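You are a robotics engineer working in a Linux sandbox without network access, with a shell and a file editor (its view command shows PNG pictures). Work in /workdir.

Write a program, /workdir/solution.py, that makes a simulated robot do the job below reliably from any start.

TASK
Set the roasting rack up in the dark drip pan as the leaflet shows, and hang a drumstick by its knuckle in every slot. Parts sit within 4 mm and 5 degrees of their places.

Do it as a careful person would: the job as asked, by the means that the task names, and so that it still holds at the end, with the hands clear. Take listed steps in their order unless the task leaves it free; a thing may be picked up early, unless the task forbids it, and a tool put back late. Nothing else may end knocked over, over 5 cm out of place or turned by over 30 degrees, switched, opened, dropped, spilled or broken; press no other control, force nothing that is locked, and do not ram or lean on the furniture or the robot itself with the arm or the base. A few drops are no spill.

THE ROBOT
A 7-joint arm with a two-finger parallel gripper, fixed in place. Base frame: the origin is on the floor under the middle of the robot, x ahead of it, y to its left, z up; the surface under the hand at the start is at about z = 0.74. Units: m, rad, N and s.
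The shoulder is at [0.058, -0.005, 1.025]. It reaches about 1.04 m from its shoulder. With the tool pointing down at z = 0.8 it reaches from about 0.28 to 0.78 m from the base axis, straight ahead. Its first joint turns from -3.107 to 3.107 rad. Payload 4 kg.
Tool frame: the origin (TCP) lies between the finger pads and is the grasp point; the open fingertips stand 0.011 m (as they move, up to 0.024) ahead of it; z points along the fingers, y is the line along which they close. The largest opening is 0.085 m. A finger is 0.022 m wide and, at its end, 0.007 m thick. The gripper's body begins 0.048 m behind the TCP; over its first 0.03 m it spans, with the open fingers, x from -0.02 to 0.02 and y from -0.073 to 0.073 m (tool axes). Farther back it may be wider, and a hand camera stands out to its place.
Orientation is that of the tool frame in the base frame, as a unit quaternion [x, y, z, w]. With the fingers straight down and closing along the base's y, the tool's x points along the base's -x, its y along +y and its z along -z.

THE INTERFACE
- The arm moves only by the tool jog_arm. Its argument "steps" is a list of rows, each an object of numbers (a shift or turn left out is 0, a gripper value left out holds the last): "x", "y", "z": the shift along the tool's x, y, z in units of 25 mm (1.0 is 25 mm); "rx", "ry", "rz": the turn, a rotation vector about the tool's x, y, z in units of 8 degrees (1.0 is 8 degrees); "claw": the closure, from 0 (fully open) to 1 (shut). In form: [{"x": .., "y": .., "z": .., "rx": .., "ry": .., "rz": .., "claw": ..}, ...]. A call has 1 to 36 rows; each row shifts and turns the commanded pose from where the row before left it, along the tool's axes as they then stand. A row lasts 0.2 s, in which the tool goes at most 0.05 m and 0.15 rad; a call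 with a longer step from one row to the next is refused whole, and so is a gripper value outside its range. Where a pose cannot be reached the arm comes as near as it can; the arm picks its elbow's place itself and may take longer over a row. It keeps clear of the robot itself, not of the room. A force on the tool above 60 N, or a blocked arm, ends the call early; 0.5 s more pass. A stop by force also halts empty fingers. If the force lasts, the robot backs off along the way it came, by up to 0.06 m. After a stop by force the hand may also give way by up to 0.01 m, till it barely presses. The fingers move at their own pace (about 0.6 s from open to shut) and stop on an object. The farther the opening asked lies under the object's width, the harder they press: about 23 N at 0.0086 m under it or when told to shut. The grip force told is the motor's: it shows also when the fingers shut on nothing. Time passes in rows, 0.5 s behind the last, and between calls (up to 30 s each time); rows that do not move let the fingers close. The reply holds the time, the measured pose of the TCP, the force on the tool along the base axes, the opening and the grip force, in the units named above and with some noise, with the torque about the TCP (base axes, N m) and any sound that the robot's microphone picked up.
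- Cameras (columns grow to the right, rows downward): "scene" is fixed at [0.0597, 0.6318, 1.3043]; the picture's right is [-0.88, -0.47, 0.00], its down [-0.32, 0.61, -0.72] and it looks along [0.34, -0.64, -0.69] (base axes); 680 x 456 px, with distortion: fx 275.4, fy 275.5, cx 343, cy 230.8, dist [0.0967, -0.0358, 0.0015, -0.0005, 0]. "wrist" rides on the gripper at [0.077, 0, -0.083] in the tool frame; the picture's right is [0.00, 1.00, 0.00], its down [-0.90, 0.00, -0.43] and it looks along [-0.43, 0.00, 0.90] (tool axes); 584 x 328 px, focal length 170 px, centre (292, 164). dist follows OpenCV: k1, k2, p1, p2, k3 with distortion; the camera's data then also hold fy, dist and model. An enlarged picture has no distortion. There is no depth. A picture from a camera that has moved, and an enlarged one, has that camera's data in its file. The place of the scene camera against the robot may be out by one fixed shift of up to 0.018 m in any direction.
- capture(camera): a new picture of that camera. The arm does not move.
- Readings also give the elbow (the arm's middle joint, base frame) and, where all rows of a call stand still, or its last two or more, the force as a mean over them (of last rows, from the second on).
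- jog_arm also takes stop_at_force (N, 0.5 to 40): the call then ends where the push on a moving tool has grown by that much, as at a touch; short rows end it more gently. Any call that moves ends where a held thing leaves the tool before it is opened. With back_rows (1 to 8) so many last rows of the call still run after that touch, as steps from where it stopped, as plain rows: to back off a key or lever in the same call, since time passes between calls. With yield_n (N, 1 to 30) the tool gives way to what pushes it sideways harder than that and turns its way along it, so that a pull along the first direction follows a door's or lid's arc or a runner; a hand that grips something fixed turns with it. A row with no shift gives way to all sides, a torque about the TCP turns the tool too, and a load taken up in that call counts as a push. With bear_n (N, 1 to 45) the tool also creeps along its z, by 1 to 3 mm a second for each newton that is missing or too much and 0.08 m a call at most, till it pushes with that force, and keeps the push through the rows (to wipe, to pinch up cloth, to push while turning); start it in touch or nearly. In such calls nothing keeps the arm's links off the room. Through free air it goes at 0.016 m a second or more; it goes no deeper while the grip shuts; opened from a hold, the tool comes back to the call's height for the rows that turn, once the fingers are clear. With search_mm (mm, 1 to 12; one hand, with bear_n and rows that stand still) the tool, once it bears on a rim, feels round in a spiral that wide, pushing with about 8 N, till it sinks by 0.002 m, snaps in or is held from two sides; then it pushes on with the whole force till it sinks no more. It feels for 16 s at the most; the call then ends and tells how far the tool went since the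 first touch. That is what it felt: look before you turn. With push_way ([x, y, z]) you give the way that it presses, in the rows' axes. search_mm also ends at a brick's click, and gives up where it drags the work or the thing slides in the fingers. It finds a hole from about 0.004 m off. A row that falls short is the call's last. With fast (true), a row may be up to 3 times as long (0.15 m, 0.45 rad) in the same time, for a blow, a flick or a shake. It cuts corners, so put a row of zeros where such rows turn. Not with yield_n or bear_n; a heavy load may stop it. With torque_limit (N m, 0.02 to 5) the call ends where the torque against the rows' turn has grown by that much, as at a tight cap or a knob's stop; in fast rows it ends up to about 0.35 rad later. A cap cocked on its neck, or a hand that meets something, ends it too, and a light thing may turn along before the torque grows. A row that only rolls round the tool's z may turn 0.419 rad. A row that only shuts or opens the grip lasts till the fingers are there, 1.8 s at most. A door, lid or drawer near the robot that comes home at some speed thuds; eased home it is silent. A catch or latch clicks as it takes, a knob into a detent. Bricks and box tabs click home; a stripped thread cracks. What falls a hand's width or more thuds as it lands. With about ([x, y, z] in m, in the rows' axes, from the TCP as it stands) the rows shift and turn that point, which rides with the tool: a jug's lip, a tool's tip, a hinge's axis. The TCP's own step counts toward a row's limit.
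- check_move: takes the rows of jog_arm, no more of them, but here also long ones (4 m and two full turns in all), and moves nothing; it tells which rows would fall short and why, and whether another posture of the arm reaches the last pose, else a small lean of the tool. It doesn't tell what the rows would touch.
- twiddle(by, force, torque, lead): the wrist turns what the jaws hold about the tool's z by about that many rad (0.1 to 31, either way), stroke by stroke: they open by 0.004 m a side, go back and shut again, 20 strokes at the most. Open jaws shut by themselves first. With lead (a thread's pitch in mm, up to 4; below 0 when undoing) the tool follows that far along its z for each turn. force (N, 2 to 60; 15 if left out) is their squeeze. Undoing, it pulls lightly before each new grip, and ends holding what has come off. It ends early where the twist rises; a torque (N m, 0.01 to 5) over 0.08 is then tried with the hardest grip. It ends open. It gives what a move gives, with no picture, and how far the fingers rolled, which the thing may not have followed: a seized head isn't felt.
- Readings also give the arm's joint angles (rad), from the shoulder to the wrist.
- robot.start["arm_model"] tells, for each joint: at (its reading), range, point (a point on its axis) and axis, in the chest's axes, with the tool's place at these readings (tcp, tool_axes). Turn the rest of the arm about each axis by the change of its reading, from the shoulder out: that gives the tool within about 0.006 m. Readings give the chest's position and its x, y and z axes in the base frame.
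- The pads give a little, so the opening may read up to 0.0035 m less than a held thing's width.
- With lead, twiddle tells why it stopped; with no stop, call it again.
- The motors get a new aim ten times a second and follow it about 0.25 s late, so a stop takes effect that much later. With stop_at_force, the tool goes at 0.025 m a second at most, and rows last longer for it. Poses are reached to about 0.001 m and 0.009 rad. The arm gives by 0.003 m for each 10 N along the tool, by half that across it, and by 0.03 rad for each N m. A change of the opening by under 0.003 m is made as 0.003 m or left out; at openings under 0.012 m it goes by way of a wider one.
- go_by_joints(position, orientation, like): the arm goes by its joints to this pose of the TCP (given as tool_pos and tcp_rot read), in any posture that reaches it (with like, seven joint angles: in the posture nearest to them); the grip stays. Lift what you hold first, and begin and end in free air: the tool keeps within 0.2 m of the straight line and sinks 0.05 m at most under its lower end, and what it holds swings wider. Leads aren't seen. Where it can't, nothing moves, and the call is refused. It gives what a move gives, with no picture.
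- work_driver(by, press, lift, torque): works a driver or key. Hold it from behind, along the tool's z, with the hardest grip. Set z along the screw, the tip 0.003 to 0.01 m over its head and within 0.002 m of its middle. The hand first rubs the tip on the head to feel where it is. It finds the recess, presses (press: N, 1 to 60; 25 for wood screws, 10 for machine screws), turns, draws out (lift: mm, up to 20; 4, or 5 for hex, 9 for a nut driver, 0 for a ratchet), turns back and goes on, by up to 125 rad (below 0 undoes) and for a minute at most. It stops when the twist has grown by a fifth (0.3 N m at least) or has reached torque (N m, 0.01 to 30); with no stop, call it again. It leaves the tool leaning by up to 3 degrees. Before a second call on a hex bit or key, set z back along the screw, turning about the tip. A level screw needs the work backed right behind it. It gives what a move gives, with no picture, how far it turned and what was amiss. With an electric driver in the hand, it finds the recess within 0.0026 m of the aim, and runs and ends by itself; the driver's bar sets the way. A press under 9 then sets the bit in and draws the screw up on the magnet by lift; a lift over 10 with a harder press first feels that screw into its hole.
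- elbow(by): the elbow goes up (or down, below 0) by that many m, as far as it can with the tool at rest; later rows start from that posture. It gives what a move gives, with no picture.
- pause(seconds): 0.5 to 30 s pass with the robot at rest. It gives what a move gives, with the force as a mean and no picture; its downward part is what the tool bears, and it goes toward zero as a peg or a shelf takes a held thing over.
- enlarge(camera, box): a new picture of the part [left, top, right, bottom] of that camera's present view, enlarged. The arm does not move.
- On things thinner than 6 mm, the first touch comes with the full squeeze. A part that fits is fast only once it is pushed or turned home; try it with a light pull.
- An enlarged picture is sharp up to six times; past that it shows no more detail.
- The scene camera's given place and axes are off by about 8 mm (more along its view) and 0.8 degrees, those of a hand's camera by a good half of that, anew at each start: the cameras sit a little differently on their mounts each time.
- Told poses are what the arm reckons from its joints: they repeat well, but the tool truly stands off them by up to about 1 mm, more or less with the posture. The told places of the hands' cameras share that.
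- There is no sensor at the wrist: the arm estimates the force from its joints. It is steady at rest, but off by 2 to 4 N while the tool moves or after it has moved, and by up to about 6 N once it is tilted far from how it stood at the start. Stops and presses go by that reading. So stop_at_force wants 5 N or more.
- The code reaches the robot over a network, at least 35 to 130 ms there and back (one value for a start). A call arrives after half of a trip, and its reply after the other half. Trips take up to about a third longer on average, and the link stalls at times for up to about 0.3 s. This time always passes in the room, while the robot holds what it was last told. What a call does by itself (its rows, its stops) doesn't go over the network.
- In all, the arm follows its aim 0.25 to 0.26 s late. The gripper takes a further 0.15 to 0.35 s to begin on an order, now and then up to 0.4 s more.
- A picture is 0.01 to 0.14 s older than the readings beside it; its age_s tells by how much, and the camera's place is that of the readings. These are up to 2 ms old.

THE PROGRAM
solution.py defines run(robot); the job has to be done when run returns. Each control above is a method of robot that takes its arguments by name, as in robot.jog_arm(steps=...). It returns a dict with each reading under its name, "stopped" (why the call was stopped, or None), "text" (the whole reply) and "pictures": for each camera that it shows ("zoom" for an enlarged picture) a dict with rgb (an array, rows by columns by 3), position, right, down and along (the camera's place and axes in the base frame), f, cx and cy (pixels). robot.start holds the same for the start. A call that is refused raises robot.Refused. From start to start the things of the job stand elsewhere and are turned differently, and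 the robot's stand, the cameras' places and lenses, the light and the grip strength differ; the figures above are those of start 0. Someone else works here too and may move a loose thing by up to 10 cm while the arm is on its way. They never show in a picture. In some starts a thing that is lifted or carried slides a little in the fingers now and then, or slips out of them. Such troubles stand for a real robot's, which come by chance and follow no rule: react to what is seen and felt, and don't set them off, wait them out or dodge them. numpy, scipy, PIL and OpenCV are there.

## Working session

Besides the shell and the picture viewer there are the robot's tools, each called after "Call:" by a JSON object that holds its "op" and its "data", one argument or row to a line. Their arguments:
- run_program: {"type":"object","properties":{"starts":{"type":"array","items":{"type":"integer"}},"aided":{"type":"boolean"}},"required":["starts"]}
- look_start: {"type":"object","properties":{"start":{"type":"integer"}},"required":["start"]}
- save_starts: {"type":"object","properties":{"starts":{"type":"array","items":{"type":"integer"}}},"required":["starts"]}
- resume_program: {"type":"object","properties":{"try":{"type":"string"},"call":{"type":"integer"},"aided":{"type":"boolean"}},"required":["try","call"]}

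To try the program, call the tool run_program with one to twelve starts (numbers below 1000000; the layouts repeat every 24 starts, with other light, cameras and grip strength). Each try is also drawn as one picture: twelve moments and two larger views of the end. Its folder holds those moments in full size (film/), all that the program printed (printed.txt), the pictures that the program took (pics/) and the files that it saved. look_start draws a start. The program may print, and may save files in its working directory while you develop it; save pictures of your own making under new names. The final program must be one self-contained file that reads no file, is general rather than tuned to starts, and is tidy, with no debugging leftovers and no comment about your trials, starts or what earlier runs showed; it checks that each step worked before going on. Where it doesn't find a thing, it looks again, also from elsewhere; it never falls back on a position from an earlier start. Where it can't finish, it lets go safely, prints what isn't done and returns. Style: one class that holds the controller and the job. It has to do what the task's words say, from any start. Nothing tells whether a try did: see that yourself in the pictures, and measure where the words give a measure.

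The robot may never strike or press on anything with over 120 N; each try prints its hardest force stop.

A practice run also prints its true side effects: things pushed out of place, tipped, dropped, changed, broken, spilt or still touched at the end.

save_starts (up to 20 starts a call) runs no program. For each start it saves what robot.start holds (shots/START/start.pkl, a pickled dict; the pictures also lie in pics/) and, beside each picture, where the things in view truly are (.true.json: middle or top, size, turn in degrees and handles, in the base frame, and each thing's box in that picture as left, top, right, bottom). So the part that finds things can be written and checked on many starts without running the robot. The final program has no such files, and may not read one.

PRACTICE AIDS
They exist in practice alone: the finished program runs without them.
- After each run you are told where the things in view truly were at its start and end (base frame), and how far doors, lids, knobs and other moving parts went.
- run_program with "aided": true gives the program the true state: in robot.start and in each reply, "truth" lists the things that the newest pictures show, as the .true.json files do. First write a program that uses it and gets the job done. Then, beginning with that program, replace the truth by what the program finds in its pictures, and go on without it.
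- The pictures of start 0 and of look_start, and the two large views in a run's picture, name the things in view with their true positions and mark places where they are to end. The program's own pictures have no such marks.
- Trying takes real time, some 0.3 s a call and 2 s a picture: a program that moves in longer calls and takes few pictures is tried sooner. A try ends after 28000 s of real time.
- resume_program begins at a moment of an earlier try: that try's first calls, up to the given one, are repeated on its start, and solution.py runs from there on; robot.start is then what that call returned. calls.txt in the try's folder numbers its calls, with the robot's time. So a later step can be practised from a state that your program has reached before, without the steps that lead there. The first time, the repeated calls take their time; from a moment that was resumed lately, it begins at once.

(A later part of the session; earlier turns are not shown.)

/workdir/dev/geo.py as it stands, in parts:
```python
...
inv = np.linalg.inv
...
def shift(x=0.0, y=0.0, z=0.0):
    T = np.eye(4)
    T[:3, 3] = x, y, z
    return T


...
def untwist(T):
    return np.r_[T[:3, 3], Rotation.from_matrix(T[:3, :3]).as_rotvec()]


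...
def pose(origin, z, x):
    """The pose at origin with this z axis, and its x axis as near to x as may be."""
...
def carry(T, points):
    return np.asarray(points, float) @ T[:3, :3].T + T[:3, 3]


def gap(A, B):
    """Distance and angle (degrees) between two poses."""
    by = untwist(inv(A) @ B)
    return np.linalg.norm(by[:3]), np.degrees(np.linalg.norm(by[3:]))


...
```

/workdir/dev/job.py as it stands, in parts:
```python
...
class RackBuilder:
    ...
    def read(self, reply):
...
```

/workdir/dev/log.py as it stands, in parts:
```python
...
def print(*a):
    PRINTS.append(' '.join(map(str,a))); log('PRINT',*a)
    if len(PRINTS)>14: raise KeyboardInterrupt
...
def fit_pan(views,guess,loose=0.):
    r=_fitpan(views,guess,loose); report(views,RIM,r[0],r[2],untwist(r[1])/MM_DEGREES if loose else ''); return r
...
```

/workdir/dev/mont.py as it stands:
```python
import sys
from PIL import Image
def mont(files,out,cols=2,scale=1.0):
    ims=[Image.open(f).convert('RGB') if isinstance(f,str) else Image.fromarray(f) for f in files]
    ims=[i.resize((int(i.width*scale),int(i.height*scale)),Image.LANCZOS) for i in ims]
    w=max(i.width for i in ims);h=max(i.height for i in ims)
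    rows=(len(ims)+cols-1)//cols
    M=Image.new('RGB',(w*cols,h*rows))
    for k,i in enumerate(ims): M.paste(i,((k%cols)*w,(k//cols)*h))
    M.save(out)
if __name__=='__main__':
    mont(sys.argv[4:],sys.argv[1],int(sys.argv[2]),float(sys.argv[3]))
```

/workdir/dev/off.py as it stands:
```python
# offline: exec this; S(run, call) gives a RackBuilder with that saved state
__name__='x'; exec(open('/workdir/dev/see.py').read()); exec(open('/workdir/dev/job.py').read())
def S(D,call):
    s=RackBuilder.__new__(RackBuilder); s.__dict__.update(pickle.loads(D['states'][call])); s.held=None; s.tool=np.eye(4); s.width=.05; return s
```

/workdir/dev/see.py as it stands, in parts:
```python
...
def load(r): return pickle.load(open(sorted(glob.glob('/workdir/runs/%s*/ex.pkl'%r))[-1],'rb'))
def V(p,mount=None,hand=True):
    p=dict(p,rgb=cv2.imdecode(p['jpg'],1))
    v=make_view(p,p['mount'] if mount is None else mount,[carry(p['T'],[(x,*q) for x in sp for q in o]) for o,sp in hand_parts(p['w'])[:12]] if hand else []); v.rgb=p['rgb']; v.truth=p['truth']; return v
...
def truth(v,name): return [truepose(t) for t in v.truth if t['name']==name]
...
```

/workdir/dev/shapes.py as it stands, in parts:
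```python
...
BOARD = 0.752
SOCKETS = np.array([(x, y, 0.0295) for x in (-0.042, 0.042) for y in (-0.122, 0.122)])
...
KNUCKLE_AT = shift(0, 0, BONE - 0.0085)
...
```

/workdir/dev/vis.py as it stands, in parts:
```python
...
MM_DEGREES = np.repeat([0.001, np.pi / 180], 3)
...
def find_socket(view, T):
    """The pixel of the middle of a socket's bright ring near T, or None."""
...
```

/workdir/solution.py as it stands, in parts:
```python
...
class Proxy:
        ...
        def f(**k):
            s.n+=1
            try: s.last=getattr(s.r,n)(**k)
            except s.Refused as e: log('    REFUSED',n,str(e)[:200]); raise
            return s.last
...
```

```bash
cd /workdir; python dev/see.py 021_start1 3 1.0 41 62 64 87 102 211; grep -a knuckles runs/021_start1/log.txt | sed -n 4,12p | cut -c1-150
```

```text
    knuckles -1,84:38.3/105 -1,28:44.6/85 -1,-28:44.8/101 -1,-84:33.5/94
    knuckles -1,-28:39.6/7 -1,-84:37.8/11 -1,84:40.0/-1 -1,28:37.3/-2
    knuckles -1,84:35.2/2 -1,-28:35.9/-4 -1,-84:36.0/-12 -1,28:37.2/-0
    knuckles -1,-28:33.8/-10 -1,-84:34.9/4 -1,84:36.2/14 -1,28:38.2/-12
    knuckles -1,28:33.4/13 -1,-28:36.5/11 -1,-84:35.5/8 -1,84:34.5/-30
    knuckles -1,84:38.4/11 -1,28:38.9/-31 -1,-28:37.2/-4 -1,-84:36.5/0
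    knuckles -1,-28:34.7/-4 -1,-84:34.7/-3 -1,28:34.4/20
PRINT Trouble with setting the knuckles right: a knuckle doesn't stay in its place
    knuckles -1,28:35.1/13 -1,-28:34.9/1 -1,-84:34.8/3
```

View /workdir/m1.png

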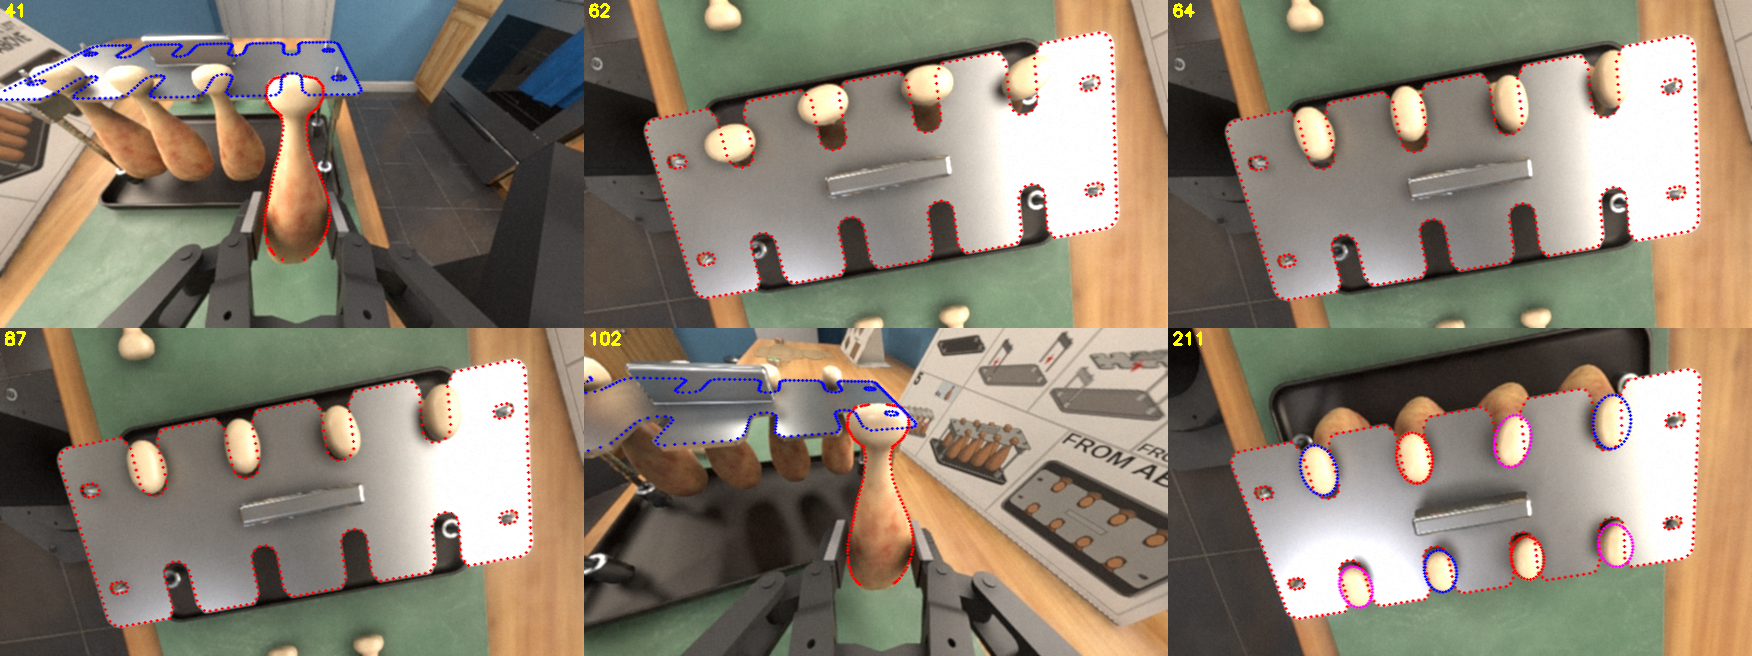

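```bash
cd /workdir; cat > dev/cal.py <<'E'
exec(open('/workdir/dev/off.py').read())
import os
def surveys():
    if os.path.exists('/tmp/sv.pkl'): return pickle.load(open('/tmp/sv.pkl','rb'))
    out={}
    for r in ['021_start%d'%s for s in range(6)]+['018']:
        D=load(r); out[r]=[p for p in D['pics'][:34]]
    pickle.dump(out,open('/tmp/sv.pkl','wb')); return out
E
cat > /tmp/a.py <<'E'
exec(open('/workdir/dev/cal.py').read())
for r,P in surveys().items():
    ks=[k for k,p in enumerate(P) if p['who']=='survey' and p['f']>175][-5:]
    m=P[ks[-1]+2]['mount']; print(r,'mount',untwist(m)/MM_DEGREES,ks)
    for k in ks:
        v=V(P[k],m); T=truth(v,'dark drip pan')[0]; pan=[t for t in [fit_pan([v],T)[0]]][0]
        o=[]
        for so in SOCKETS:
            px=find_socket(v,pan@shift(*so))
            if px is None: o.append('   none    '); continue
            ray=v.pose[:3,:3]@np.r_[(px-v.centre)/v.f,1]; X_=v.pose[:3,3]+ray*(BOARD+so[2]-v.pose[2,3])/ray[2]
            o.append('%5.1f %5.1f'%tuple(1000*(carry(inv(T),X_)-so)[:2]))
        print('  ',k,'cam',(1000*carry(inv(T),v.pose[:3,3])).round(),' | '.join(o))
E
python /tmp/a.py
```

```text
021_start0 mount [-2.   -2.24  0.29 -0.07 -0.12  0.2 ] [1, 3, 4, 5, 6]
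   1 cam [201.   1. 359.]  -0.5   1.4 |   0.6   0.9 |  -0.5   0.6 |   0.6   0.6
   3 cam [ -1.  -3. 239.]  -0.2   1.1 |   1.1   1.1 |  -0.2   0.6 |   1.1   0.6
   4 cam [  0.   2. 419.]  -0.1   1.6 |   1.1   1.1 |  -0.1   1.2 |   1.1   0.7
   5 cam [  4.   0. 239.]  -0.6   1.0 |   0.8   1.0 |  -0.5   1.0 |   0.8   0.5
   6 cam [-240.    2.  359.]  -0.3   1.2 |   1.2   1.2 |  -0.3   0.8 |   0.2   0.8
021_start1 mount [-1.13 -3.07  3.95  0.08  0.29  0.01] [2, 4, 5, 6, 7]
   2 cam [199.   7. 355.]  -0.5   0.9 |  -1.7   1.9 |  -0.5   0.8 |  -1.2   1.8
   4 cam [ -2.   4. 236.]  -0.2   1.0 |  -0.2   2.0 |   0.3   1.0 |   0.3   2.0
   5 cam [ -2.   8. 415.]   0.2   2.0 |  -0.6   2.0 |   0.2   2.1 |   0.4   2.1
   6 cam [  2.   7. 235.]   0.0   0.8 |  -0.5   1.8 |   0.5   1.0 |   0.5   2.0
   7 cam [-242.    9.  355.]   0.2   1.8 |   0.8   1.8 |   0.2   1.7 |  -0.2   1.7
021_start2 mount [-5.15 -0.11 -4.13 -0.06 -0.04  0.09] [1, 3, 4, 5, 6]
   1 cam [199.   2. 363.]   0.9   0.6 |  -1.7   0.6 |   0.9   1.5 |  -1.7   1.0
   3 cam [  2.  -6. 243.]   0.6   0.8 |  -1.1   0.8 |   0.6   1.9 |  -1.1   0.9
   4 cam [ -1.   1. 424.]   0.6   0.8 |  -1.3   0.3 |   0.6   1.4 |  -1.3   0.9
   5 cam [  5.   6. 243.]   0.6   0.6 |  -1.2   0.6 |   0.6   1.7 |  -1.2   1.2
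   6 cam [-241.   -1.  364.]   0.9   0.9 |  -1.2   0.4 |   0.9   1.6 |  -1.7   1.6
021_start3 mount [-0.36  3.16  4.27  0.58  0.18  0.24] [1, 3, 4, 5, 6]
   1 cam [196.  -6. 357.]  -1.1  -0.2 |  -1.8  -0.7 |  -1.1   0.0 |  -1.8  -1.0
   3 cam [  2.  -2. 236.]  -0.7  -0.8 |  -0.9  -0.8 |  -0.7  -0.2 |  -0.9  -0.7
   4 cam [ -4.  -5. 416.]  -0.8  -0.2 |  -1.2  -1.2 |  -0.8  -0.6 |  -1.2  -1.1
   5 cam [ -7.  -2. 236.]  -0.9  -0.6 |  -1.1  -0.6 |  -0.9  -0.5 |  -1.1  -0.5
   6 cam [-243.   -4.  357.]  -0.1  -0.6 |  -0.6  -0.6 |  -0.1  -0.4 |  -1.1  -0.4
021_start4 mount [-2.56  4.44  5.51 -0.32  0.22 -0.4 ] [11, 13, 14, 15, 16]
   11 cam [201.   2. 356.]  -0.9  -0.2 |  -3.4   0.3 |  -0.9   0.2 |  -3.4   0.6
   13 cam [  9.   4. 236.]  -0.3  -1.5 |  -1.9   0.0 |   0.2   0.2 |  -1.4   0.2
   14 cam [  1.   2. 416.]  -0.3   0.1 |  -1.9   0.1 |  -0.3   0.6 |  -1.9   0.6
   15 cam [ -2.  10. 236.]   0.2  -0.5 |  -2.0   0.0 |   0.2   0.6 |  -1.5   1.1
   16 cam [-239.    3.  356.]   0.5  -0.3 |  -1.4  -0.3 |   0.5   0.5 |  -2.4   0.5
021_start5 mount [-0.87  1.25  1.97 -0.23 -0.03 -0.48] [2, 4, 5, 6, 7]
   2 cam [199.   3. 358.]   0.5   1.1 |  -0.7   0.5 |   0.5   1.0 |  -1.2   1.0
   4 cam [  1.   6. 238.]   0.5   0.2 |  -1.0   0.7 |   0.5   1.0 |  -0.0   1.0
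   5 cam [ -2.   5. 419.]   0.5   1.4 |  -0.8   0.9 |   0.5   1.3 |  -0.8   1.3
   6 cam [ -3.   8. 238.]   0.5   0.8 |  -0.6   0.8 |   0.5   1.7 |  -0.6   1.2
   7 cam [-241.    6.  359.]   0.4   0.4 |  -0.4   0.9 |   0.4   0.9 |  -0.9   0.9
018 mount [-3.04  2.28  1.19 -0.01 -0.12 -0.4 ] [1, 3, 4, 5, 6]
   1 cam [203.   3. 359.]   2.8   1.2 |   0.5   0.7 |   2.3   1.3 |   0.5   1.3
   3 cam [  8.   1. 239.]   2.5   0.6 |   0.7   0.6 |   2.5   1.2 |   1.2   1.1
   4 cam [  3.   2. 420.]   2.8   0.9 |   1.1   0.4 |   2.8   1.5 |   1.1   1.0
   5 cam [  4.   7. 239.]   2.4   0.7 |   0.7   0.7 |   2.4   1.3 |   1.1   1.3
   6 cam [-237.    3.  360.]   2.7   0.8 |   1.5   0.8 |   2.7   1.4 |   0.5   1.4
```

```bash
cd /workdir; cat > /tmp/a.py <<'E'
exec(open('/workdir/dev/off.py').read())
for r in ('021_start1','021_start2'):
  D=load(r); n=0; lastcall=0
  for k,p in enumerate(D['pics']):
    fs=[(T,s) for j,nm,T,s in D['fits'] if j==k and nm=='KNUCKLE' and s>.45]
    if p['who']=='views' and len(fs)>=3 and n<11:
        v=V(p,hand=False); P=truth(v,'dark drip pan')[0]; n+=1; o=[]
        E=[T for j,nm,T,s in D['fits'] if j==k and nm=='PLATE'][-1]
        for t in sorted([inv(P)@T@KNUCKLE_AT for T in truth(v,'chicken drumstick') if T[2,3]>.8],key=lambda t:(t[0,3]>0,-t[1,3])):
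            yaw=lambda A:(np.degrees(np.arctan2(A[1,0],A[0,0]))+60)%180-60
            e=min([inv(E)@T for T,s in fs],key=lambda A:gap(A,t)[0])
            if (t[0,3]<0)==(len(fs)<=4): o.append('%.0f/%.0f(%.0f/%.0f)'%(abs(t[0,3])*1000,yaw(t),abs(e[0,3])*1000,yaw(e)) if gap(e,t)[0]<.14 and abs(e[1,3]-t[1,3])<.01 else '%.0f/%.0f(-)'%(abs(t[0,3])*1000,yaw(t)))
        print(k,p['call'],(1000*carry(inv(P),v.pose[:3,3])).round(),*o)
E
python /tmp/a.py
```

```text
43 181 [-22. -16. 414.] 39/108(38/105) 45/89(44/85) 45/98(45/102)
48 207 [-23. -14. 413.] 39/108(38/118) 45/89(44/78) 45/98(44/91)
55 240 [-21. -15. 413.] 39/108(38/102) 45/89(44/67) 45/98(45/113)
63 268 [-21. -16. 413.] 39/108(38/105) 45/89(45/85) 45/98(45/101) 34/98(34/94)
65 308 [-22. -14. 413.] 39/2(39/-2) 36/4(-) 41/-3(40/7) 39/4(38/11)
68 338 [-21. -14. 413.] 36/2(35/2) 36/4(-) 37/-9(36/-4) 38/-6(36/-12)
71 360 [-21. -15. 414.] 35/2(35/-2) 36/4(-) 36/-5(34/-10) 36/5(35/4)
74 390 [-21. -14. 414.] 34/-12(34/-7) 33/16(33/13) 38/5(37/11) 36/5(35/8)
77 428 [-21. -14. 413.] 37/18(37/8) 36/4(-) 36/-5(35/-2) 36/-3(35/4)
78 430 [ 39. -59. 406.] 37/18(38/11) 36/4(39/-31) 36/-5(37/-4) 36/-3(37/0)
80 450 [-22. -14. 413.] 35/4(34/-1) 34/35(34/35) 36/-5(35/-4) 36/-3(35/-3)
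44 181 [ -3.  -5. 392.] 44/99(44/103) 38/108(39/108) 40/98(39/98)
50 204 [ -4.  -6. 392.] 44/99(44/100) 38/108(38/108) 40/98(39/97) 42/85(41/82)
51 240 [ -4.  -5. 392.] 37/0(37/-4) 38/0(39/4) 38/1(38/1) 37/3(37/5)
52 274 [ -3.  -6. 393.] 35/4(35/-2) 36/-4(35/-3) 36/0(36/-0) 35/-2(35/-0)
73 365 [ -4.  -5. 393.] 37/65(38/67) 39/65(40/66) 40/71(41/73) 32/82(33/83)
74 367 [ -4.  -5. 392.] 37/65(37/68) 39/65(40/67) 40/71(41/71) 32/82(33/86)
75 407 [ -4.  -6. 391.] 34/-2(34/-0) 34/-1(34/0) 34/0(35/-1) 35/-3(35/-4)
76 433 [ -3.  -6. 392.] 37/-2(37/-1) 34/-1(35/-1) 34/0(35/-2) 35/1(35/0)
79 442 [ -3.  -6. 393.] 37/-2(37/-0) 34/-1(35/0) 34/0(35/-0) 35/1(35/-0)
```

```bash
cd /workdir; ls; ls dev; wc -l dev/*.py
```

```text
dev
m1.png
m2.png
m3.png
pics
runs
shots
solution.py
start0
arm.py
base.py
cal.py
core.py
ed.py
end.py
ev.sh
ex1.py
exh.py
geo.py
inh.py
job.py
kin.py
kn.py
lab.py
log.py
mk.py
mont.py
mounts.pkl
multi.py
off.py
p1.py
p2.py
p3.py
plan_test.py
proto.py
see.py
shapes.py
show.py
st.py
vis.py
   117 dev/arm.py
    42 dev/base.py
     8 dev/cal.py
   162 dev/core.py
    13 dev/ed.py
    10 dev/end.py
    37 dev/ex1.py
    10 dev/exh.py
    74 dev/geo.py
    31 dev/inh.py
   680 dev/job.py
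    34 dev/kin.py
    21 dev/kn.py
    33 dev/lab.py
    94 dev/log.py
     9 dev/mk.py
    12 dev/mont.py
    13 dev/multi.py
     4 dev/off.py
   183 dev/p1.py
   217 dev/p2.py
   211 dev/p3.py
    32 dev/plan_test.py
    97 dev/proto.py
    31 dev/see.py
   133 dev/shapes.py
     6 dev/show.py
    13 dev/st.py
   196 dev/vis.py
  2523 total
```

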